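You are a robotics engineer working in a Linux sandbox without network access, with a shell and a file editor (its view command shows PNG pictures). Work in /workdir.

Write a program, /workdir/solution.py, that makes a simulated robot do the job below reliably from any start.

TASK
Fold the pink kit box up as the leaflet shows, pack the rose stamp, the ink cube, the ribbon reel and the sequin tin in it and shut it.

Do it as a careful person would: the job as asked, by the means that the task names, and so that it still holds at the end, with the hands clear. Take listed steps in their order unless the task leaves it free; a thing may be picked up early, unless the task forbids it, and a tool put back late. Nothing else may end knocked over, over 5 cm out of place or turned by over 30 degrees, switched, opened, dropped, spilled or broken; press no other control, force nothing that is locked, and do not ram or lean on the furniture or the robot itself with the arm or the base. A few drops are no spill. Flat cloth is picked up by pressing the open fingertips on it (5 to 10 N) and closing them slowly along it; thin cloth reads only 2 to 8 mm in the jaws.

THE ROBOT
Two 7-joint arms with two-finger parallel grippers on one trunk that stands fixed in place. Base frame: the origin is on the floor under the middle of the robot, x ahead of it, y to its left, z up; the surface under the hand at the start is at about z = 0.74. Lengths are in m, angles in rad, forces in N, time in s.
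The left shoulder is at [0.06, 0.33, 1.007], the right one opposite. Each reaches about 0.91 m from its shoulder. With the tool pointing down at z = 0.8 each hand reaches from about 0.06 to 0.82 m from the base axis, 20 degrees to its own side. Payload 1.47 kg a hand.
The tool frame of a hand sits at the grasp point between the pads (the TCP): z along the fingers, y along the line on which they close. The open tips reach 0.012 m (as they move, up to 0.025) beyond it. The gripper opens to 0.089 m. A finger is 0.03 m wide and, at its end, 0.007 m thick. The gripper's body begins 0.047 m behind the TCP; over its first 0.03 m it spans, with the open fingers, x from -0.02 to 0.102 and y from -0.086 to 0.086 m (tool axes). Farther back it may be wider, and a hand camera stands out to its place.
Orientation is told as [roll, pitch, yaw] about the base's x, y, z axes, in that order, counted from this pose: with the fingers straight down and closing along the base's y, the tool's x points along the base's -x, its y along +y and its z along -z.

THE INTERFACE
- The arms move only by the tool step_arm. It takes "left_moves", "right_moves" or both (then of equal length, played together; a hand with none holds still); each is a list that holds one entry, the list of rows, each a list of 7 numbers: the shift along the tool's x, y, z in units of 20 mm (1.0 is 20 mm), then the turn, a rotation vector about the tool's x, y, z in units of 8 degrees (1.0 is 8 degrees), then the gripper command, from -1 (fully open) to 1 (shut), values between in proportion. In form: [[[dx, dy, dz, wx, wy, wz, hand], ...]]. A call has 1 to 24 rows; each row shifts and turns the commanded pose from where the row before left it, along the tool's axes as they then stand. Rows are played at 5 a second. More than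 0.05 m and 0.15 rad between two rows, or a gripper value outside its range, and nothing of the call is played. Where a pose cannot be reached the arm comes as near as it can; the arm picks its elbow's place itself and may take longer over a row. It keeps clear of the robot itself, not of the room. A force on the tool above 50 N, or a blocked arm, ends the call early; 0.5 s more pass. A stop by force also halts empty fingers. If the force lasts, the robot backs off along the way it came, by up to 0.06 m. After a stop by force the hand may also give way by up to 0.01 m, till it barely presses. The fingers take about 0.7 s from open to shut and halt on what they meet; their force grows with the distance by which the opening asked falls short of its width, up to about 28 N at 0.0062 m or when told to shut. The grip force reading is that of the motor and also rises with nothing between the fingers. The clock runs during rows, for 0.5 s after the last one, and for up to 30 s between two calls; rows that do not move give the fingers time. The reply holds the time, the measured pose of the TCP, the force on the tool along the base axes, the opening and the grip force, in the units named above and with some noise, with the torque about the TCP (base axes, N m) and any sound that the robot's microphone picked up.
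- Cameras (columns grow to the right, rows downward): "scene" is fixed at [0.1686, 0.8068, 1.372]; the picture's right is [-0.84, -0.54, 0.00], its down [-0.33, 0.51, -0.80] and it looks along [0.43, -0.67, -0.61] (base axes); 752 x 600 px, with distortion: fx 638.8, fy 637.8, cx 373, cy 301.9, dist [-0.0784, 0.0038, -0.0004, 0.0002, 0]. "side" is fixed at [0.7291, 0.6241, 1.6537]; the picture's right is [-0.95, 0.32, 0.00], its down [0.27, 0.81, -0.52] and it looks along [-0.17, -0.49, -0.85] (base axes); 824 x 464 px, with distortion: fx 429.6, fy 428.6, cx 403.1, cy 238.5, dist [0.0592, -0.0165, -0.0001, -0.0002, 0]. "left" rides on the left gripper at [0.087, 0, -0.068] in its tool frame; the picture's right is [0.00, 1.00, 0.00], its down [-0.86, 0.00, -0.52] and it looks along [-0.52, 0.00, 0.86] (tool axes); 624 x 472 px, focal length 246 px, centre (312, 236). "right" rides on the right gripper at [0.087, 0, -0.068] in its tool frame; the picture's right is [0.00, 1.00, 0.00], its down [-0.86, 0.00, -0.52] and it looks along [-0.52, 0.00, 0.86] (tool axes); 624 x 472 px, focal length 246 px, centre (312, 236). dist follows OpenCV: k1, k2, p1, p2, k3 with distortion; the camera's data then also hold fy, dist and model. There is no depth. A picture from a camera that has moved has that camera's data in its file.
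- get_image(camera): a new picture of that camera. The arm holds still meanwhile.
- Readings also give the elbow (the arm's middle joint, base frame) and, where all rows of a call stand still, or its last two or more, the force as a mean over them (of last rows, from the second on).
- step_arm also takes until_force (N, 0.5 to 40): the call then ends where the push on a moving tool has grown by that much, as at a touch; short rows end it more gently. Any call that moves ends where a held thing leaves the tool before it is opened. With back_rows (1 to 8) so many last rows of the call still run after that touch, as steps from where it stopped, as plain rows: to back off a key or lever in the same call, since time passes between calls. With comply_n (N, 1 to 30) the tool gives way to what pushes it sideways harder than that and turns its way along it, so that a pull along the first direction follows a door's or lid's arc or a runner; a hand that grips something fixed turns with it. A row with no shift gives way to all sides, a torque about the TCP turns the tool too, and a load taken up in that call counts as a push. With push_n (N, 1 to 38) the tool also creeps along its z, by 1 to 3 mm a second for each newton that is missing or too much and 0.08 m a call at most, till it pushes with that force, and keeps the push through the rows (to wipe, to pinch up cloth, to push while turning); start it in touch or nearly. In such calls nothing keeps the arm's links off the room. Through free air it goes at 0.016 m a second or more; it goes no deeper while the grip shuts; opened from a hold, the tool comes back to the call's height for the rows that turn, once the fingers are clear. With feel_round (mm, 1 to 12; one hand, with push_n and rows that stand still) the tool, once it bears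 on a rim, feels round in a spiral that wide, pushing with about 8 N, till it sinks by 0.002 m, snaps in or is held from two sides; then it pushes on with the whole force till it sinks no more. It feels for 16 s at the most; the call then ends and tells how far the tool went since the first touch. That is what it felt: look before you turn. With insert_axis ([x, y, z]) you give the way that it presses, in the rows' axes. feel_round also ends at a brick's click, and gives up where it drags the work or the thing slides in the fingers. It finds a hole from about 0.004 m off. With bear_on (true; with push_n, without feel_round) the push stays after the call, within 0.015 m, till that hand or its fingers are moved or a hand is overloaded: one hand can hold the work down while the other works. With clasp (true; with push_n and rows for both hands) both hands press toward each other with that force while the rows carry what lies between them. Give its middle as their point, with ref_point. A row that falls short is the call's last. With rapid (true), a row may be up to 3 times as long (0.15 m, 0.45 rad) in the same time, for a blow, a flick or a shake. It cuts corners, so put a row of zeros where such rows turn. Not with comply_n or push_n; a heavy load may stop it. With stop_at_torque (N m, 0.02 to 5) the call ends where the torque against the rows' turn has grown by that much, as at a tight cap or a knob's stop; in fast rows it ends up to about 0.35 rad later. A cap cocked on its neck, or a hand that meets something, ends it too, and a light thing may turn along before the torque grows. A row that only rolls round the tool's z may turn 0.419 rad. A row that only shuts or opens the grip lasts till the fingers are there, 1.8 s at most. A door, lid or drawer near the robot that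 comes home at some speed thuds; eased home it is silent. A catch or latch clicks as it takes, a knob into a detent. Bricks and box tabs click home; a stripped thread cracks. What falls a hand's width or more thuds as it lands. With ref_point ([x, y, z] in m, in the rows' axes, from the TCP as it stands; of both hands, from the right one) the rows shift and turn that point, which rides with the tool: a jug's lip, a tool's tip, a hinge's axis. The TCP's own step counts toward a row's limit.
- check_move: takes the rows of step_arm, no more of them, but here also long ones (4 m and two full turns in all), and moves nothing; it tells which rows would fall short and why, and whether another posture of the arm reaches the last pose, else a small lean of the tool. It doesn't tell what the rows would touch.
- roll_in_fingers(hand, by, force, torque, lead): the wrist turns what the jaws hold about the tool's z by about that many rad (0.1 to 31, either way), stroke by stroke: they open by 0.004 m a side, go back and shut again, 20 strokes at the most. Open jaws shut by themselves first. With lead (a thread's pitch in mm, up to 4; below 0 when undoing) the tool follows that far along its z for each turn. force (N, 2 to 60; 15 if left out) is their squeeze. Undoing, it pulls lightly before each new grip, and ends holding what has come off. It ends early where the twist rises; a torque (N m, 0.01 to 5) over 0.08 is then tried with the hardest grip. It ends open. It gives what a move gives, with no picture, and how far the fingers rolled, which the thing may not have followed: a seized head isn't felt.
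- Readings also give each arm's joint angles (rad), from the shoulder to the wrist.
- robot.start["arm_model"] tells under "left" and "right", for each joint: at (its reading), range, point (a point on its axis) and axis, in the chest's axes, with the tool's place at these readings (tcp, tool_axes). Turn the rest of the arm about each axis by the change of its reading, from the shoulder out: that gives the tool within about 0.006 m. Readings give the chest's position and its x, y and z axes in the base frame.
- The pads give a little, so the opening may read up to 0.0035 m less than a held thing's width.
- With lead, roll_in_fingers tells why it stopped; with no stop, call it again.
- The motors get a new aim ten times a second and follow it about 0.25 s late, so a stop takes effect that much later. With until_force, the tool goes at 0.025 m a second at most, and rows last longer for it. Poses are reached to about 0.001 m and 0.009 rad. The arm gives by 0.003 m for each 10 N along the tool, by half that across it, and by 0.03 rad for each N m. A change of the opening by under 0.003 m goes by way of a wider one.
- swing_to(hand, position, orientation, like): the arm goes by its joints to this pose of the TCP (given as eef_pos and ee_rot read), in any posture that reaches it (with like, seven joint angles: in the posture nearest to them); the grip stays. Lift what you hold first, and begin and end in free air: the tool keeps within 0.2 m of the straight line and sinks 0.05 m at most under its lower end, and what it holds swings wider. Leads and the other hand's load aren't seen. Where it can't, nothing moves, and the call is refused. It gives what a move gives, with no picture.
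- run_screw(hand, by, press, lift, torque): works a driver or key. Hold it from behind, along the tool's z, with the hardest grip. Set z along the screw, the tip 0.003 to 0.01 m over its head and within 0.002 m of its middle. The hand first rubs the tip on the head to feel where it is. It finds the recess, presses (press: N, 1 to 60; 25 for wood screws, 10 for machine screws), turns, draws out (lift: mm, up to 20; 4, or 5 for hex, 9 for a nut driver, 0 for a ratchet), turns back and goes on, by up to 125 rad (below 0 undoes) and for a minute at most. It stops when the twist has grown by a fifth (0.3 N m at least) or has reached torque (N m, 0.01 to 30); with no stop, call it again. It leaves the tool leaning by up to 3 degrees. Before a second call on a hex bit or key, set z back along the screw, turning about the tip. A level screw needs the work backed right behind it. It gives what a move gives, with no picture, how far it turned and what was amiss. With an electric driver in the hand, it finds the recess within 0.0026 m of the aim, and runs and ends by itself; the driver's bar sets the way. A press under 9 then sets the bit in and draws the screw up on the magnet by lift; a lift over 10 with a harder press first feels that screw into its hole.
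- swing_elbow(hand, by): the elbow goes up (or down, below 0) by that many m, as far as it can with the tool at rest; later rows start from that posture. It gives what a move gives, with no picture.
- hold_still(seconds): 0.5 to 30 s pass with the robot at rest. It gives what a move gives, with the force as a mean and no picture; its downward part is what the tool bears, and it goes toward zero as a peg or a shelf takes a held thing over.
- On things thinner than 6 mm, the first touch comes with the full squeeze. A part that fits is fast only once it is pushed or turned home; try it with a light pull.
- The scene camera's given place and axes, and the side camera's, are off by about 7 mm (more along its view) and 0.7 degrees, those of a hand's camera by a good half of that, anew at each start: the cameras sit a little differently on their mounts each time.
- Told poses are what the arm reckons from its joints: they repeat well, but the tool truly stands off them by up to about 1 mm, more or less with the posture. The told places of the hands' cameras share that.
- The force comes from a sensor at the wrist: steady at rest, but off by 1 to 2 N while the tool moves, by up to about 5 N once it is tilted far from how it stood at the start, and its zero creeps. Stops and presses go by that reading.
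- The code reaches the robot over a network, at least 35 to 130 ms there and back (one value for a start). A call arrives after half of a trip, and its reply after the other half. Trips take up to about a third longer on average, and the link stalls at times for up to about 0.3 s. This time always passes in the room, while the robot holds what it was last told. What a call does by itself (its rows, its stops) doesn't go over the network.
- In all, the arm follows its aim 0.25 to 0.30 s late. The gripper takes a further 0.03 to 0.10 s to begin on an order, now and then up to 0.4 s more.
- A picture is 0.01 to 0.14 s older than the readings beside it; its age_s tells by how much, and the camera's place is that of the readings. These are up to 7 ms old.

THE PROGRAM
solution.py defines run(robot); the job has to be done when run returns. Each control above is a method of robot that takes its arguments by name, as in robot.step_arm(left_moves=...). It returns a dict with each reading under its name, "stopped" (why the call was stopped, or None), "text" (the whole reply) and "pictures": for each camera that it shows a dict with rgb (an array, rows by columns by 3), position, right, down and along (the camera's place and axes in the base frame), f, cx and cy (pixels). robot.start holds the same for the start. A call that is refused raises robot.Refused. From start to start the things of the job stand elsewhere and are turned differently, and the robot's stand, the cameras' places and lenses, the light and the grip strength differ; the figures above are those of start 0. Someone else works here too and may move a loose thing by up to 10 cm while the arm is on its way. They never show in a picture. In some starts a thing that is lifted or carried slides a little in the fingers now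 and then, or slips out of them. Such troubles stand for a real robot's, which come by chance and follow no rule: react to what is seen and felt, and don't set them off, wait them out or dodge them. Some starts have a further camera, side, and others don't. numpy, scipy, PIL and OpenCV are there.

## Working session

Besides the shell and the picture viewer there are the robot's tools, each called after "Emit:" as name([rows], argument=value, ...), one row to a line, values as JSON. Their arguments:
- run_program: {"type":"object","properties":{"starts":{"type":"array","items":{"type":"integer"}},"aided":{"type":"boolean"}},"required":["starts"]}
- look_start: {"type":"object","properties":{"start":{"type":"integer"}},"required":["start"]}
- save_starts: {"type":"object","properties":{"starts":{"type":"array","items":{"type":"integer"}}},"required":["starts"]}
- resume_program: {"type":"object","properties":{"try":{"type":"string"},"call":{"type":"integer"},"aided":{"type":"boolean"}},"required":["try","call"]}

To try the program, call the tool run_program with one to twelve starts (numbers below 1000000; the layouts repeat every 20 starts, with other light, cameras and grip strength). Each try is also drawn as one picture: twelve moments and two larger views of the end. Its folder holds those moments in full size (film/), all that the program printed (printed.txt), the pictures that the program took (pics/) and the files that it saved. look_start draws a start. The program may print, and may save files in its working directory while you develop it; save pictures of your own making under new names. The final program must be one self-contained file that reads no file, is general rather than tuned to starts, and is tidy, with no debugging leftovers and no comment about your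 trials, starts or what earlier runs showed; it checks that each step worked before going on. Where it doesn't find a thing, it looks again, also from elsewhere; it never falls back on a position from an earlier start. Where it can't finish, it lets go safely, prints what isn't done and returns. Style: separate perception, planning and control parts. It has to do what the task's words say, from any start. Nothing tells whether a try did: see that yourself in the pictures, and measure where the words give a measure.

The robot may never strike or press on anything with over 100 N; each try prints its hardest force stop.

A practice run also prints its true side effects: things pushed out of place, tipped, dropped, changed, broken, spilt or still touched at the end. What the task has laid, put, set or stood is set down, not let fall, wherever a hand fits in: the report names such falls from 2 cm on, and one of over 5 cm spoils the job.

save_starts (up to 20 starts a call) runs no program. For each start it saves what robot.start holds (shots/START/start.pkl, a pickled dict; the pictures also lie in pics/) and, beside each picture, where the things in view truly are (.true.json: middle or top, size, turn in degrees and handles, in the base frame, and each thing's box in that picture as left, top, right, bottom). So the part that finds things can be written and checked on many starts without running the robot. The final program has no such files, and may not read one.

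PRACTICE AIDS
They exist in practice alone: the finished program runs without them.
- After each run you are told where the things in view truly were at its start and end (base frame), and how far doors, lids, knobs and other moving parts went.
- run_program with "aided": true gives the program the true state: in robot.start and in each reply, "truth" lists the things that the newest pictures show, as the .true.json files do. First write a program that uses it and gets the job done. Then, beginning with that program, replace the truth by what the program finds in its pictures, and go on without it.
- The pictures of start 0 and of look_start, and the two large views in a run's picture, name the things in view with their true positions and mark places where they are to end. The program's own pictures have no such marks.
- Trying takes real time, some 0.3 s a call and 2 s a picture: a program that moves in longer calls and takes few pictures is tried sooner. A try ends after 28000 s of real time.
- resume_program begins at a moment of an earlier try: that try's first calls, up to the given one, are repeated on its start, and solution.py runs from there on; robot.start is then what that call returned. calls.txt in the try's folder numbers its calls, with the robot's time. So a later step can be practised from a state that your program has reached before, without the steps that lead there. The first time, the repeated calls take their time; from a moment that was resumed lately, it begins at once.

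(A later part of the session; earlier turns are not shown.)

```bash
cd /workdir && cat src/c2_scene.py src/d_arms.py src/z_dbg.py
```

```text
# =============================================================================
# Perception: the table and the things on it
# =============================================================================

Spot = namedtuple("Spot", "place yaw")  # of a thing: the middle of its underside and the heading of its length


def body_of(name, spot):
    """Points over a thing's top and round its sides."""
    kind = KINDS[name]
    angles = np.arange(0, 360, 15)[:, None]
    rays = X * cos(angles) + Y * sin(angles)
    rim = rays / np.abs(rays).max(axis=1, keepdims=True) if kind.symmetry else rays
    points = np.vstack([rim / 2 + Z, rim / 2 + Z / 2, rim[::2] / 4 + Z]) * kind.size
    return points @ turn(Z, spot.yaw).T + spot.place


def match_rings(view, kind, points, cell):
    """The point of a grid whose surroundings are most like a thing's top, and how unlike it they still are."""
    weights = vec(1, 1, 0.5)
    colours, shown = view.from_above(points)
    tints = tint(colours) * weights
    layers = np.dstack([tints, (tints ** 2).sum(axis=-1) - 3 * shown]).astype(np.float32)
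    reach = int(kind.rings[-1][0] / cell) + 1
    radius = cell * np.hypot(*np.mgrid[-reach:reach + 1, -reach:reach + 1])
    inner, errors, spreads = 0 * radius, [], []
    for outer, *expected in kind.rings:
        disc = np.clip((outer - radius) / cell + 0.5, 0, 1)
        mean = cv2.filter2D(layers, -1, (disc - inner) / (disc - inner).sum(), borderType=cv2.BORDER_CONSTANT)
        errors.append(mean[..., :3] - expected * weights)
        spreads.append(mean[..., 3] + 3 - (mean[..., :3] ** 2).sum(axis=-1))
        inner = disc
    errors -= np.mean(errors, axis=0) * (0, 0, 1)
    mismatch = (errors ** 2).sum(axis=-1).mean(axis=0) + 0.1 * np.mean(spreads, axis=0)
    return points.reshape(-1, 3)[mismatch.argmin()], np.sqrt(mismatch.min())


def turn_of(view, kind, top):
    """The heading of a thing's length, from where the green on its top lies."""
    inner, outer, offset = kind.green
    around = grid((-outer, -outer), (outer + 0.1, outer + 0.1), 0.5, 0.0)
    green = (view.from_above(top + around)[0] @ GREEN).clip(0)
    around = around @ (1, 1j, 0)
    ring = (np.abs(around) > inner) & (np.abs(around) < outer)
    phase = np.angle(np.sum(green * ring * np.exp(1j * kind.symmetry * np.angle(around))), deg=True)
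    return phase / kind.symmetry - offset


def find_thing(views, kind, low, high, level):
    """The spot within these bounds where the thing stands on this level, or None."""
    points = grid(low, high, 2.0, level + kind.size[2])
    top, mismatch, view = min(((*match_rings(view, kind, points, 2.0), view) for view in views), key=lambda m: m[1])
    if mismatch > 0.11:
        return None
    top, _ = match_rings(view, kind, grid(top - 34, top + 34, 0.5, top[2]), 0.5)
    return Spot(top - kind.size[2] * Z, turn_of(view, kind, top) if kind.symmetry else 0.0)


def find_table_edge(views, height):
    """A frame on the table's near edge, with y along it."""
    points, found = grid((120, -500), (680, 500), 2.0, height), []
    for view in views:
        colours, shown = view.from_above(points)
        wood = is_wood(colours) & shown
        floor = ~wood & shown & (pinkness(colours) < IS_CARD)
        before = ndimage.minimum_filter1d(floor, 11, axis=0, origin=5)
        after = ndimage.minimum_filter1d(wood, 7, axis=0, origin=-3)
        found.append(points[1:][before[:-1] & after[1:]])
    found = np.vstack(found)
    if len(found) < 40:
        raise Trouble("the table's edge is not in sight")
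    line = stats.siegelslopes(found[:, 0] - 1, found[:, 1])
    return Frame([line.intercept, 0, height], -np.degrees(np.arctan(line.slope)), 1)


class Table:
    """The table's edge, its bare places, and the tall and the low objects that are no part of the job."""

    CELL = 4.0

    def __init__(self, views, height, card, things):
        self.frame = find_table_edge(views, height)
        points = grid(*WORKSPACE, self.CELL, height)
        seen = [view.from_above(points) for view in views]
        bare = np.any([is_wood(colours) & shown for colours, shown in seen], axis=0)
        to_things = distance_in_plan(points, things)
        bare |= (distance_in_plan(points, card) < 10) | (to_things < 45)
        on_top = self.frame.to_local(points)[..., 0] > 12
        foreign = ndimage.binary_opening(np.any([shown for _, shown in seen], axis=0) & on_top & ~bare)
        labels = ndimage.label(foreign)[0]
        large = np.bincount(labels.ravel())[labels] * self.CELL ** 2 > 100 ** 2
        rim = foreign & ~ndimage.binary_erosion(foreign)
        self.tall = np.vstack([points[rim & large][::2] + z * Z for z in range(10, 280, 30)])
        self.low = np.vstack([points[rim & ~large & (to_things > 90)][::2] + z * Z for z in (10, 35, 60)])
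        room = self.CELL * ndimage.distance_transform_edt(ndimage.binary_closing(bare) & on_top)
        self.roomy = points[::2, ::2][room[::2, ::2] > 70]


class Scene:
    """What is known of the box, the things and the table."""

    def __init__(self):
        self.frame, self.table = None, None
        self.shape, self.firm = Shape({}), ()
        self.things = {}

    @property
    def height(self):
        return self.frame.origin[2]

    def angle(self, panel):
        return self.shape.angles.get(panel, 0.0)

    def expect(self, angles):
        self.shape = self.shape.bent(angles)

    def follow_box(self, views, start=None):
        """Update the box's frame if its outline fits nearby; tells whether it did."""
        frame, share = fit_box(views, start or self.frame, self.shape, self.firm)
        fits = share > 0.7 and frame.lid_side == self.frame.lid_side
        if fits:
            self.frame = frame
        return fits

    def track_box(self, views):
        """The same, looking all over if the box is not where it was."""
        return self.follow_box(views) or self.follow_box(views, search_box(views, self.shape, self.height))

    def measure(self, views, panel, angles, riders=()):
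        """Update a panel's angle to the one at which its edges, and those of panels that ride on it, show best."""
        support = [edge_support(views, self.frame, self.shape.bent({panel: angle}), [panel, *riders]) for angle in angles]
        self.expect({panel: float(angles[np.argmax(ndimage.gaussian_filter1d(support, 1))])})
        return self.angle(panel)

    def spot(self, views, name, within=None):
        """Update a thing's spot, looking within so many mm of the last one or all over; tells whether it was seen."""
        last = self.things[name].place if within else None
        found = find_thing(views, KINDS[name], *((last - within, last + within) if within else WORKSPACE), self.height)
        if found and np.abs(self.frame.to_local(found.place)).max() < 80:
            found = find_thing(views, KINDS[name], found.place - 40, found.place + 40, self.height + CARD) or found
        if found:
            self.things[name] = found
        return found is not None

    def fits_inside(self, name, spot, margin=0.0):
        corners = self.frame.to_local(body_of(name, spot))[:, :2]
        return np.abs(corners - INSIDE_MIDDLE).max() < INSIDE_HALF - margin

    def obstacles(self, but=None):
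        """Points on everything low that stands up from the table."""
        card = self.shape.surface(8)
        things = [body_of(name, spot) for name, spot in self.things.items() if name != but]
        return np.vstack([self.frame.to_base(card[card[:, 2] > 3 * CARD]), *things, self.table.low])


# =============================================================================
# Control: the arms
# =============================================================================

TOOL_DOWN = np.diag([-1.0, 1.0, -1.0])
FAST = 35.0  # mm a row


class Arms:
    """Moves the hands through absolute poses in the base frame."""

    def __init__(self, robot):
        self.robot = robot
        self.reading = robot.start
        self.aim = {hand: self.pose(hand) for hand in SIDES}
        self.unloaded = {}
        self.clicks = 0

    def pose(self, hand):
        axes = Rotation.from_euler("xyz", self.reading[hand + "_ee_rot"]).as_matrix() @ TOOL_DOWN
        gap = float(np.clip(1000 * self.reading[hand + "_finger_gap"], 0, OPEN))
        return Pose(1000 * np.array(self.reading[hand + "_eef_pos"]), axes, gap)

    def force(self, hand):
        return np.array(self.reading[hand + "_wrist_force"])

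    def _note(self, reading):
        self.reading = reading
        self.clicks += reading["text"].count("click")

    def _rows(self, hand, path):
        """The rows that lead from the hand's aim through a path of near poses."""
        rows = []
        for last, pose in zip([self.aim[hand]] + path, path):
            grip = np.clip(1 - 2 * pose.gap / OPEN, -1, 1)
            rows.append(np.r_[last.axes.T @ (pose.tcp - last.tcp) / 20, twist_between(last, pose) / 8, grip].tolist())
        return rows

    def play(self, paths, carrying=False, **options):
        """Play equally long paths, one for each hand; returns why it was stopped, or None."""
        while length := len(next(iter(paths.values()))):
            count = length % 24 or 24
            moves = {hand + "_moves": [self._rows(hand, path[:count])] for hand, path in paths.items()}
            self._note(self.robot.step_arm(**moves, **options))
            stopped = self.reading["stopped"]
            if row := re.search(r"row (\d+)", stopped or ""):
                count = int(np.clip(int(row[1]), 1, count))
            if "out of reach" in self.reading["text"]:
                stopped = stopped or "a pose was out of reach"
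            for hand, path in paths.items():
                self.aim[hand] = self.pose(hand)._replace(gap=path[count - 1].gap) if stopped else path[count - 1]
            if stopped and (carrying or "left the tool" not in stopped):
                return stopped
            # Card that slides off a finger also counts as a thing leaving the tool: catch up and go on.
            paths = {hand: (between(self.aim[hand], path[count - 1], 3) if stopped else []) + path[count:]
                     for hand, path in paths.items()}
        return None

    def move(self, hand, poses, step=FAST, settle=0, **options):
        """Go through the poses and rest for some rows; returns why it was stopped, or None."""
        return self.play({hand: subdivide(self.aim[hand], poses, step) + [poses[-1]] * settle}, **options)

    def go(self, hand, poses, step=FAST, settle=0, **options):
        """A move that has to arrive."""
        self.together({hand: poses}, step, settle, **options)

    def together(self, poses, step=FAST, settle=0, **options):
        """Take each hand through its poses, all at once; they have to arrive."""
        paths = {hand: subdivide(self.aim[hand], poses[hand], step) for hand in poses}
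        rows = max(map(len, paths.values())) + settle
        stopped = self.play({hand: path + path[-1:] * (rows - len(path)) for hand, path in paths.items()}, **options)
        if stopped:
            raise Trouble(stopped)

    def wait(self, seconds):
        if seconds:
            self._note(self.robot.hold_still(seconds=seconds))

    def touch(self, hand, by, force, step=2.0):
        """Shift until the push has grown by force; tells whether it did."""
        return self.move(hand, [shifted(self.aim[hand], by)], step, until_force=force) is not None

    def grip(self, hand, gap):
        self.move(hand, [self.aim[hand]._replace(gap=gap)], settle=2)
        return self.pose(hand).gap

    def bear_down(self, hand, force, air):
        """Come down through air mm, press, and keep the push while the other hand works.

        A loaded wrist gives outward, which would drag the work: the aim draws back as it presses.
        """
        zero = self.force(hand)
        near = shifted(self.aim[hand], -air * Z)
        outward = unit((near.tcp - shoulder(hand)) * (X + Y))
        self.go(hand, [near, shifted(near, -force * (0.4 * Z + 0.25 * outward))], 3.0)
        for _ in range(3):
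            drag = (self.force(hand) - zero) * (X + Y)
            self.move(hand, [shifted(self.aim[hand], 0.8 * drag)], 2.0, 2, push_n=force, bear_on=True,
                      insert_axis=(near.axes.T @ -Z).tolist())
            if np.linalg.norm((self.force(hand) - zero)[:2]) < 2.0:
                break
        self.unloaded[hand] = near

    def lift(self, hand, height):
        """Raise the fingertips to this z at least, first easing off any push."""
        poses = [self.unloaded.pop(hand)] if hand in self.unloaded else []
        start = (poses or [self.aim[hand]])[0]
        if height > tip_of(start)[2] + 1:
            path = subdivide(self.aim[hand], poses + [shifted(start, 4 * Z)], 5.0) if poses else []
            self.go(hand, path + [shifted(start, (height - tip_of(start)[2]) * Z)], settle=1)
            self.aim[hand] = self.pose(hand)._replace(gap=start.gap)

    def swing(self, hand, pose):
        """Go through free air into the posture with the elbow up."""
        side = SIDES[hand]
        wrist = pose.tcp - 250 * pose.axes[:, 2] - shoulder(hand)
        inward = -side * heading(wrist)
        roll = wrap(inward + side * heading(pose.axes[:, 0]))
        stretch = (np.linalg.norm(wrist[:2]) - 400) / 200
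        like = [np.radians(inward), 0.1 + 0.6 * stretch, 0, 2.1 - 0.8 * stretch, 0, 1.0, np.radians(roll)]
        self._note(self.robot.swing_to(
            hand=hand, position=(pose.tcp / 1000).tolist(), like=[float(q) for q in like],
            orientation=Rotation.from_matrix(pose.axes @ TOOL_DOWN).as_euler("xyz").tolist()))
        if self.reading["stopped"]:
            self.aim[hand] = self.pose(hand)._replace(gap=self.aim[hand].gap)
            raise Trouble(self.reading["stopped"])
        self.aim[hand] = pose._replace(gap=self.aim[hand].gap)




# ---------------- development layer ----------------
import pickle, sys, time, traceback
SH={'inner wall':'IW','wall top':'WT','front wall':'FW','back wall':'BW','lid':'LID','lid flap':'FL','left lid wing':'LW','right lid wing':'RW','left side':'LS','right side':'RS','left front ear':'LFE','right front ear':'RFE','left back ear':'LBE','right back ear':'RBE'}
class D: n=0; T={}; prev={}; log=[]; job=None; t=0; f=None; marks={}; out=[]
def say(*a): D.f.write(' '.join(map(str,a))+'\n'); D.f.flush()
def f1(v): return ','.join(f'{x:.1f}' for x in v)
def tr():
    o={SH[n[13:]]:t['now'] for n,t in D.T.items() if 'now' in t and n[13:] in SH}
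    return ' '.join(f'{k}={o[k]:.0f}' for k in SH.values() if k in o and abs(o[k]-D.prev.get(k,0))>1.4 and not D.prev.update({k:o[k]}))
def true_angle(panel,ls):
    n=panel.replace('near','left' if ls>0 else 'right').replace('far','right' if ls>0 else 'left').replace('wing','lid wing').replace('flap','lid flap')
    return D.T.get('pink kit box '+n,{}).get('now')
def spy(robot):
    class R:
        start=robot.start; Refused=robot.Refused
        def __getattr__(s,k):
            def f(**kw):
                r=getattr(robot,k)(**kw); D.n+=1; D.t=r.get('t',D.t)
                D.T.update({t['name']:t for t in r.get('truth',[])})
                for p in r.get('pictures',{}).values(): p['call']=D.n
                if k=='step_arm' and D.job.scene.frame:
                    fr=D.job.scene.frame; st=[x.name for x in traceback.extract_stack() if x.name not in('f','play','go','together','move','stroke','<lambda>','run','accomplish','<module>','w','_run_code','_run_module_as_main')][-2:]
                    A=Arms(s); A.reading=r
                    b=D.T.get('pink kit box'); b=f"b{b['centre'][0]*1000:.0f},{b['centre'][1]*1000:.0f},{b['yaw']:.0f}"+(f" tilt{b['tilt']}" if b['tilt'] else '') if b else ''
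                    if b==D.prev.get('b'): b=''
                    else: D.prev['b']=b
                    say(f' {D.n}','/'.join(st),*[f"{h[0]} {f1(fr.to_local(tip_of(A.pose(h))))} g{A.pose(h).gap:.1f} F{f1(A.force(h)@fr.axes)}" for h in SIDES if h+'_moves' in kw],b,tr())
                for l in r['text'].split('\n'):
                    if not l.startswith(('t:','left_','right_','chest','taken','stops so','hardest')) and 'joints allow' not in l and 'as was asked' not in l and l.strip(): say(f'  [{D.n}]',l[:170])
                return r
            return f
    return R()
_vi=View.__init__
def vi(s,camera,picture,gains,mount,hands):
    _vi(s,camera,picture,gains,mount,hands); s.rec=(camera,picture.get('call'),gains,mount,{h:tuple(p) for h,p in hands.items()})
View.__init__=vi
def fst(f): return f and (f.origin.copy(),f.yaw,f.lid_side)
def rec(kind,s,views,*a):
    D.log.append(dict(kind=kind,n=D.n,views=[v.rec for v in views],frame=fst(s.frame),angles=dict(s.shape.angles),firm=s.firm,things={k:tuple(v) for k,v in s.things.items()},args=a,T=dict(D.T)))
_fit=fit_box
def fit_box(*a,**k):
    f,q=_fit(*a,**k); b=D.T.get('pink kit box')
    say(f'FIT {D.n} {f1(f.origin[:2])},{f.yaw:.1f} q{q:.2f}',f"err {f1(f.origin[:2]-1000*np.array(b['centre'][:2]))},{wrap(f.yaw-b['yaw'],180):.1f}" if b else '',tr()); return f,q
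_tb,_me,_sp=Scene.follow_box,Scene.measure,Scene.spot
def tb(s,views,start=None): rec('track',s,views); return _tb(s,views,start)
def me(s,views,panel,angles,riders=()):
    rec('measure',s,views,panel,angles,riders); a=_me(s,views,panel,angles,riders); t=true_angle(panel,s.frame.lid_side)
    say(f'MEASURE {D.n} {panel} {a} true {t}')
    if TRUST and t is not None: s.expect({panel:t}); return t
    return a
def sp(s,views,name,within=None):
    rec('spot',s,views,name,within); ok=_sp(s,views,name,within); t=D.T.get(name)
    say(f'SPOT {D.n} {name}',(f1(s.things[name].place[:2])+(f" err {f1(s.things[name].place[:2]-1000*np.array(t['centre'][:2]))} {KINDS[name].symmetry and wrap(s.things[name].yaw-t['yaw'],360/KINDS[name].symmetry):.0f}" if t else '')) if ok else 'no'); return ok
Scene.follow_box,Scene.measure,Scene.spot=tb,me,sp
def state(j):
    s=j.scene; t=s.table
    return dict(n=D.n,frame=fst(s.frame),goal=fst(j.goal),angles=dict(s.shape.angles),firm=s.firm,things={k:tuple(v) for k,v in s.things.items()},table=t and {**t.__dict__,'frame':fst(t.frame)},
        holding=j.holding and tuple(j.holding),aim={h:tuple(p) for h,p in j.arms.aim.items()},unloaded={h:tuple(p) for h,p in j.arms.unloaded.items()},clicks=j.arms.clicks,gains=j.eyes.gains,mounts=j.eyes.mounts)
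def restore(j,d):
    s=j.scene; D.n=d['n']; s.frame=Frame(*d['frame']); j.goal=Frame(*d['goal']); s.shape=Shape(d['angles']); s.firm=d['firm']; s.things={k:Spot(*v) for k,v in d['things'].items()}
    s.table=Table.__new__(Table); s.table.__dict__.update(d['table']); s.table.frame=Frame(*d['table']['frame']); j.holding=d['holding'] and Hold(*d['holding'])
    j.arms.aim={h:Pose(*p) for h,p in d['aim'].items()}; j.arms.unloaded={h:Pose(*p) for h,p in d['unloaded'].items()}; j.arms.clicks=d['clicks']; j.eyes.gains=d['gains']; j.eyes.mounts=d['mounts']
_print=print
def print(*a): say('PRINT',D.n,*a); _print(D.n,*a)
def run(robot):
    D.f=open('log.txt','w'); r=spy(robot); r.start.setdefault('pictures',{}); job=D.job=Job(r); first=0
    if RESUME:
        import base64,zlib
        first,d=pickle.loads(zlib.decompress(base64.b64decode(RESUME))); restore(job,d)
    try:
        for i,(what,step) in list(enumerate(job.steps()))[first:LAST]:
            say(f'STEP {i} {what} call {D.n} t {D.t:.0f}'); D.marks[i]=state(job)
            if not accomplish(job,what,step,(Trouble,robot.Refused)): print('GAVE UP',what); break
        else: print('DONE',f't {D.t:.0f}')
    except Exception: print(traceback.format_exc()[-600:])
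    finally: pickle.dump((D.log,D.marks),open('log.pkl','wb'))
```

```bash
cd /workdir && cat src/c3_plan.py
```

```text
# =============================================================================
# Planning: ways through the room, grasps and places (base frame)
# =============================================================================

def roll_of(hand, pose):
    """How far the wrist has turned the camera from the arm's own heading."""
    return wrap(heading(pose.axes[:, 0]) - heading(pose.tcp - shoulder(hand)))


def reachable(hand, pose):
    return abs(roll_of(hand, pose)) < 145 and min(spare_reach(hand, shifted(pose, z * Z)) for z in (0, 80)) > 8


def clearance(pose, points):
    """About how far the hand is from the nearest of the points, up to 30 mm."""
    local = (points - pose.tcp) @ pose.axes
    local = local[np.abs(local[:, :2]).max(axis=1) < 150, None]
    low, high = hand_boxes(pose.gap).swapaxes(0, 1)
    return np.maximum(low - local, local - high).max(axis=-1).min(initial=30)


def lift_needed(pose, points, margin, load=()):
    """How far the hand and its load must rise to be above all the points by the margin."""
    local = (points[np.abs(points - pose.tcp)[:, :2].max(axis=1) < 170] - pose.tcp) @ pose.axes
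    low, high = np.array([*hand_boxes(pose.gap), *load]).swapaxes(0, 1)
    enter, leave = crossing(local[:, None], -Z @ pose.axes, low - margin, high + margin)
    return leave[enter < leave].max(initial=0)


def lookout(edge, hand, y=320, z=230, camera=90):
    """A pose over the hand's own half of the table."""
    side = SIDES[hand]
    return edge.pose(tip_pose([100, side * y, z], hand_axes(turn(Z, side * camera) @ X), OPEN))


def wrist_turn(hand, start, end):
    """Poses, a row apart, that turn the hand from one attitude to another the way round that its wrist allows."""
    middle = between(start, end, 2)[0]
    rolls = [roll_of(hand, start), roll_of(hand, end)]
    if np.ptp(rolls) > 150:
        middle = middle._replace(axes=hand_axes(turn(Z, heading(middle.tcp - shoulder(hand)) + np.mean(rolls)) @ X))
    return subdivide(start, [middle, end], np.inf)


def plan_route(scene, hand, start, end, cruise, held=None):
    """Poses from straight over start to straight over end. A held thing goes round what is high, so as to stay low."""
    points, load = (scene.obstacles(but=held.name), [held.load]) if held else (scene.obstacles(), [])
    turning = wrist_turn(hand, start, end)

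    def route(vias, turn_first):
        corners = np.array([start.tcp, *map(scene.frame.to_base, vias), end.tcp]) * (X + Y)
        lengths = np.r_[0, np.cumsum(np.linalg.norm(np.diff(corners, axis=0), axis=1))]
        more = int(lengths[-1] / 22)
        poses = [start] + (turning + [end] * more if turn_first else [start] * more + turning)
        heights = np.linspace(tip_of(start)[2], tip_of(end)[2], len(poses)).clip(scene.height + cruise)
        places = np.transpose([np.interp(np.linspace(0, lengths[-1], len(poses)), lengths, c) for c in corners.T])
        poses = [pose._replace(tcp=place + (z + pose.tcp[2] - tip_of(pose)[2]) * Z) for pose, place, z in zip(poses, places, heights)]
        lifts = ndimage.maximum_filter1d([lift_needed(pose, points, 13, load) for pose in poses], 3)
        return [shifted(pose, lift * Z) for pose, lift in zip(poses, lifts)]

    def crowding(path):
        return sum(max(0, 10 - clearance(pose, scene.table.tall)) + max(0, 5 - spare_reach(hand, pose)) for pose in path)

    def cost(path):
        return crowding(path) + sum(1 + bool(held) * (tip_of(pose)[2] - scene.height) ** 2 / 1000 for pose in path)

    straight = route([], True)
    if not held and not crowding(straight):
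        return straight
    (ax, ay, _), (bx, by, _) = scene.frame.to_local([start.tcp, end.tcp])
    ways = [[], [(ax, by, 0)], [(bx, ay, 0)]] + [[(x, ay, 0), (x, by, 0)] for x in (150, 175)]
    return min((route(vias, first) for vias in ways for first in (True, False)), key=cost)


class Grasp:
    """A way to hold a thing: the hand's pose, with the pads on it, while it stands at a spot."""

    SLACK = 22.0

    def __init__(self, name, hand, pose, spot):
        self.name, self.hand, self.pose, self.spot, self.width = name, hand, pose, spot, pose.gap
        body = body_of(name, spot)
        local = (np.vstack([body, body - KINDS[name].size * Z / 2]) - pose.tcp) @ pose.axes
        self.load = local.min(axis=0), local.max(axis=0)

    def at(self, spot, gap):
        """The hand's pose while the thing stands at another spot."""
        spin = turn(Z, spot.yaw - self.spot.yaw)
        return Pose(spot.place + spin @ (self.pose.tcp - self.spot.place), spin @ self.pose.axes, gap)


def plan_grasp(scene, name):
    """The grasp within reach that is most upright and has room for the hand."""
    kind, spot = KINDS[name], scene.things[name]
    hand = "left" if spot.place[1] > 0 else "right"
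    points = np.vstack([scene.obstacles(but=name), scene.table.tall])
    options = []
    for angle, tilt in product(range(0, 360, 90 if kind.symmetry else 15), range(-40, 41, 5)):
        axes = turn(Z, spot.yaw + angle) @ hand_axes(X, tilt)
        pose = tip_pose(spot.place + (5 + FINGER_HALF_WIDTH * abs(sin(tilt))) * Z, axes, kind.size[0 if angle % 180 else 1])
        if reachable(hand, pose):
            room = clearance(pose._replace(gap=pose.gap + Grasp.SLACK), points)
            options.append((abs(tilt) + 0.04 * abs(heading(axes[:, 0])) + 0.5 * pose.gap + 3 * max(0, 14 - room), room, pose))
    if not options or (best := min(options, key=lambda option: option[0]))[1] < -3:
        raise Trouble(f"the hand cannot get at the {name}")
    return Grasp(name, hand, best[2], spot)


def plan_slot(scene, grasp, within):
    """The free spot in the box, within so many mm of the thing's own corner, where the hand can set it down; or None."""
    kind, frame, points = KINDS[grasp.name], scene.frame, scene.obstacles(but=grasp.name)
    square = frame.yaw + (0 if kind.symmetry else grasp.spot.yaw - heading(grasp.pose.axes[:, 0]))
    places = grid((-48, -48), (49, 49), 3.0, CARD).reshape(-1, 3)
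    distances = np.linalg.norm(places[:, :2] - kind.corner, axis=1)
    options = []
    for yaw in square + np.arange(0, 360, 360 / (kind.symmetry or 4)):
        pose = grasp.at(Spot(frame.to_base([*kind.corner, CARD]), yaw), grasp.width)
        if reachable(grasp.hand, pose):
            toward_other_arm = max(0, SIDES[grasp.hand] * pose.axes[1, 2])
            awkward = 0.06 * abs(roll_of(grasp.hand, pose)) + 30 * toward_other_arm
            options += [(distance + awkward, Spot(frame.to_base(place), yaw))
                        for place, distance in zip(places, distances) if distance < within]
    for margin, (_, spot) in product((5, 2), sorted(options, key=lambda option: option[0])):
        if scene.fits_inside(grasp.name, spot, 4) and not lift_needed(grasp.at(spot, grasp.width), points, margin, [grasp.load]):
            return spot
    return None


def plan_aside(scene, grasp, zone):
    """The nearest roomy spot on the table, off the zone, that an upright hand reaches."""
    points = np.vstack([scene.obstacles(but=grasp.name), scene.table.tall])
    places = scene.table.roomy
    places = places[(distance_in_plan(places, zone) > 35 + KINDS[grasp.name].size[0] * 0.7) & (distance_in_plan(places, points) > 60)]
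    for place in places[np.argsort(np.linalg.norm(places - grasp.spot.place, axis=1))]:
        spot = grasp.spot._replace(place=place)
        pose, upright = grasp.at(spot, OPEN), Pose(place + 15 * X, hand_axes(X), OPEN)
        if reachable(grasp.hand, pose) and reachable(grasp.hand, upright) and clearance(pose, points) > 10:
            return spot
    raise Trouble(f"there is no free place for the {grasp.name}")


# =============================================================================
# Planning: bringing the blank to the table's edge, where its near panels overhang
# =============================================================================

FROM_EDGE = 95.0
WORK_ZONE = np.array([(-136, -200), (-40, -255), (40, -255), (180, -165), (180, 165), (130, 300), (65, 360), (-136, 360)], float)


def shove_frames(frame, goal, count):
    """The blank's frames on its way to the goal, as it turns about its middle."""
    middle, frames = 80 * Y, []
    for t in np.linspace(0, 1, count):
        step = Frame(0 * Z, frame.yaw + t * (goal.yaw - frame.yaw), frame.lid_side)
        step.origin = (1 - t) * frame.to_base(middle) + t * goal.to_base(middle) - step.to_base(middle)
        frames.append(step)
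    return frames


def room_needed(frame, goal):
    """Points on the table that the blank passes over or the hands need for folding it."""
    flat = Shape({})
    swept = [step.to_base(flat.surface(15)) for step in shove_frames(frame, goal, 10)]
    return np.vstack([*swept, goal.to_base(flat.place("floor", fill(WORK_ZONE, 12)))])


def in_the_way(scene, zone):
    return [name for name, spot in scene.things.items() if distance_in_plan(body_of(name, spot), zone).min() < 22]


def plan_work_place(scene):
    """The place at the table's edge, between the arms, that is nearest and has the fewest things in the way."""
    edge, frame = scene.table.frame, scene.frame
    goals = [Frame(edge.to_base([FROM_EDGE, -y * frame.lid_side, 0]), edge.yaw, frame.lid_side) for y in range(10, 81, 10)]
    return min(goals, key=lambda goal: (len(in_the_way(scene, room_needed(frame, goal))), np.linalg.norm(goal.origin - frame.origin)))


def is_at(frame, goal):
    ends = np.array([-60 * Y, 280 * Y])
    return (np.abs(goal.to_local(frame.to_base(ends)) - ends) < (8, 12, 1)).all()


def plan_shove(scene, hands, goal):
    """For each hand the path of its shut fingers, in that notch of the blank's end which takes the push."""
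    frames = shove_frames(scene.frame, goal, 20)
    points = grid((-110, -160), (111, 321), 43.5, 0.0).reshape(-1, 3)
    sliding = unit((frames[10].to_base(points) - frames[9].to_base(points)) @ frames[10].axes)
    (across, along, _), moment = sliding.mean(axis=0), np.cross(points, sliding).mean(axis=0)[2]

    def weaker_push(sides):
        pushes = np.linalg.solve([[1, 1], [155, -300]], [across, moment - along * 85 * sides[0 if along > 0 else 1]])
        return min(-pushes * sides)

    def in_notch(end, side, lean, off=0.0):
        axes = hand_axes(end * Y, -lean)
        face = -side * FINGER_END * axes[:, 1] * np.sign(axes[0, 1])
        face[2] = -abs(face[2])
        return tip_pose([(80.5 + off) * side, (313 if end > 0 else -160) + off * end, 0.6], axes, 0, face)

    def strain(end, side, lean):
        pose = frames[0].pose(in_notch(end, side, lean, 7))
        short = max(0, 12 - spare_reach(hands[end], shifted(pose, 60 * Z)))
        return lean + 20 * short + max(0, 5 - clearance(pose, scene.table.tall))

    paths = {}
    for end, side in zip((-1, 1), max(product((1, -1), repeat=2), key=weaker_push)):
        pose = partial(in_notch, end, side, min(range(0, 41, 4), key=partial(strain, end, side)))
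        paths[hands[end]] = ([frames[0].pose(pose(off)) for off in (7, 3)] + [step.pose(pose()) for step in frames]
                             + [goal.pose(pose(off)) for off in (0, 0, 7)])
    return paths


# =============================================================================
# Planning: the strokes that fold the card (box frame)
#
# An end is -1 for the hand at the front wall and 1 for the hand at the lid.
# Card springs back by nearly half, so each crease is bent well past its angle.
# =============================================================================

Hold = namedtuple("Hold", "x y gap lean force")
Station = namedtuple("Station", "end hold x y camera")  # the working hand, the other's hold, and where to look from
Fold = namedtuple("Fold", "station catch_at push_at bend seconds enough")

FOLDS = {
    "far side": Fold(Station(-1, Hold(-22, 65, OPEN, 18, 32), 50, -110, -Y), -10, -62, 152, 20, 80),
    "near side": Fold(Station(-1, Hold(10, 65, 55, 18, 30), -50, -110, -Y), None, -62, 152, 20, 80),
    "far wing": Fold(Station(1, Hold(-25, 162, OPEN, 22, 32), 45, 320, Y), 232, 276, 158, 15, 87),
    "near wing": Fold(Station(1, Hold(5, 162, 50, 22, 30), -45, 320, Y), None, 276, 158, 15, 87),
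    "flap": Fold(Station(1, Hold(0, 175, 60, 25, 32), 0, 340, X), 0, 0, 114, 0, 42),
}
BACK_EARS = Station(1, Hold(0, -150, OPEN, 10, 25), 0, 90, Y)
FRONT_EARS = Station(-1, Hold(0, 55, 60, 22, 32), 0, -110, -Y)
FRONT = FRONT_EARS._replace(y=-150, camera=X)
BACK = Station(1, Hold(0, -56, 50, 20, 20), 0, 340, X)


def hold_pose(station, height):
    hold, end = station.hold, -station.end
    axes = hand_axes(end * Y, 0, end * hold.lean)
    return tip_pose([hold.x, hold.y, height], axes, hold.gap, 13 * axes[:, 0])


def look_pose(station, height=110):
    return tip_pose([station.x, station.y, height], hand_axes(station.camera), OPEN)


class Stroke:
    """Poses that lay the lower edge of one open finger's pad against a panel as it turns about its crease."""

    def __init__(self, name, along, camera, length=None):
        panel = PANELS[name]
        self.out = panel.out
        self.crease = panel.hinge * (X + Y) + along * np.abs(np.cross(panel.out, Z))
        self.length = length or ((panel.outline - panel.hinge[:2]) @ panel.out[:2]).max()
        self.axes = hand_axes(camera, *(4 * panel.out[:2]))

    def at(self, angle, beyond, lift=0.0, gap=OPEN):
        pad = self.axes[:, 1] * np.sign(self.axes[:, 1] @ self.out) * gap / 2
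        point = self.crease + (self.length + beyond) * (self.out * cos(angle) + Z * sin(angle)) + lift * Z
        return tip_pose(point, self.axes, gap, pad)

    def prise(self, level, bend):
        """Press the pad on the flat panel's cut edge and take it up by friction, so far that it stays off the table.

        The push eases as the panel rises, else the inner wall would buckle at its own crease, not at the wall top's.
        """
        up = [shifted(self.at(a, 0, level - (a == 0)),
                      -np.interp(a, [18, 40], [10, 5]) * (self.out * cos(a - 15) + 0.4 * Z * max(0, sin(a - 15))))
              for a in (0, 0, 10, 20, 30, bend)]
        return up, [self.at(a, 12) for a in np.linspace(bend - 8, 0.15 * bend, 4)]

    def scoop(self, level):
        """Slide the fingertip under the edge and start it upward."""
        return [self.at(0, 6, level), self.at(0, -4, level)] + [self.at(a, -7, min(level, 0) * (1 - a / 45)) for a in (10, 20, 30)]

    def behind(self, angle, beyond):
        """Behind the rising panel, the jaws narrowing to keep off the hand that holds."""
        return self.at(angle, beyond, gap=np.interp(angle, [45, 100], [OPEN, 45]))

    def push_over(self, start, bend):
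        return [self.behind(a, np.interp(a, [40, 90], [-7, -9])) for a in np.linspace(start, bend, 12)]

    def let_back(self, bend):
        return [self.behind(bend - back, beyond) for back, beyond in ((20, -9), (40, -2), (56, 12))]


def ear_stroke(end, side):
    """The poses before, for and after pushing an ear in; the other finger backs its side wall."""
    out, inward = end * Y, -side * X

    def at(angle, radius=46):
        gap = radius * sin(max(angle, 90)) + np.interp(angle, [120, 158], [14, 3])
        point = vec(84 * side, 101 * end, 10) + radius * (out * cos(angle) + inward * sin(angle))
        return tip_pose(point - inward * gap / 2, hand_axes(out), gap)

    return shifted(at(0), -38 * inward), [at(a) for a in np.linspace(0, 158, 12)], [at(a) for a in (135, 110, 85, 60)]


def rising(end, angle):
    """The way along a panel that has turned up by this angle at one end of the floor."""
    return vec(0, end * cos(angle), sin(angle))


def straddle(wall, slope, gap=6, out=22):
    """The jaws round the inner wall, which stands at this slope on the front wall at its angle."""
    point = PANELS["front wall"].hinge + 52 * rising(-1, wall) + out * rising(-1, slope)
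    return tip_pose(point, hand_axes(X, 0, slope - 90), gap)


def rolling(wall, top, inner, lean, lag=0, out=24, off=3.5):
    """One finger behind the front wall and the other's tip on the inner wall, for these three crease angles."""
    axes, hinge, slope = hand_axes(X, 0, -lean), PANELS["front wall"].hinge, wall + top + inner
    point = 51 * rising(-1, wall) + 7 * rising(-1, wall + top) + out * rising(-1, slope) + off * rising(-1, slope - 90)
    closing, normal = -axes[:, 1], rising(-1, wall - lag + 90)
    gap = np.clip((point @ normal + 2.5) / (closing @ normal) - FINGER_END / 2, 0, OPEN)
    return tip_pose(hinge + point, axes, gap, closing * (gap + FINGER_END) / 2)


ROLL_UP = [(45, 42, 4, 45, 5), (55, 48, 6, 45, 7), (65, 56, 8, 45, 8), (74, 66, 11, 45, 8), (82, 78, 14, 45, 6)]
ROLL_OVER = [(86, 88, 20, 40, 2), (88, 85, 45, 30), (89, 80, 68, 18, 0, 27), (90, 78, 78, 6, 0, 34), (90, 72, 95, 0, 0, 36)]


def on_flap(wall, flap, gap=0, out=20):
    """The jaws round the lid's flap, for this angle of the back wall; the flap straightens as the wall rises."""
    slope = wall + np.interp(wall, [0, 90], [flap, 22])
    point = PANELS["back wall"].hinge + 219.3 * rising(1, wall) + out * rising(1, slope)
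    return tip_pose(point, turn(X, slope - 90) @ hand_axes(X, -20), gap)


def on_lid(wall, lid, out, lean, gap=OPEN, off=0):
    """One fingertip on the lid's outside; with the jaws open, the other is behind the back wall."""
    axes, slope = hand_axes(X, 0, lean), wall + lid
    point = PANELS["back wall"].hinge + 51 * rising(1, wall) + out * rising(1, slope) + (CARD / 2 + off) * rising(1, slope - 90)
    return tip_pose(point, axes, gap, axes[:, 1] * (gap + FINGER_END) / 2)


def lid_ajar(angle):
    return on_lid(88, 92 - angle, 91, angle + 9.5)


UNDER_LID = [(37, 0, 290, 45, 0), (25, 0, 250, 55, 0), (20, 0, 200, 62, 0), (24, 0, 155, 65, 0)]
LID_OVER = [(40, 0, 155, 65, 0), (55, 8, 150, 58, 0), (75, 12, 140, 50, 0), (88, 18, 125, 45, 40), (89, 35, 100, 38),
            (89, 48, 86, 34), (89, 60, 86, 31), (88, 70, 86, 29.5), (88, 70, 91, 29.5)]


def at_front(y, z, lean=10):
    """The shut fingers of the front hand, with the edge that faces the box at this place."""
    axes = hand_axes(-Y, 0, -lean)
    return tip_pose([0, y, z], axes, 0, -FINGER_HALF_WIDTH * axes[:, 0])


def tuck_stroke():
    """Turn the flap of the lid, which stands ajar, down and in over the front wall."""
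    return [at_front(-64 - 43 * cos(a), 110 - 43 * sin(a) - np.interp(a, [20, 90], [13, 4])) for a in (20, 35, 50, 65, 78, 90)]
```

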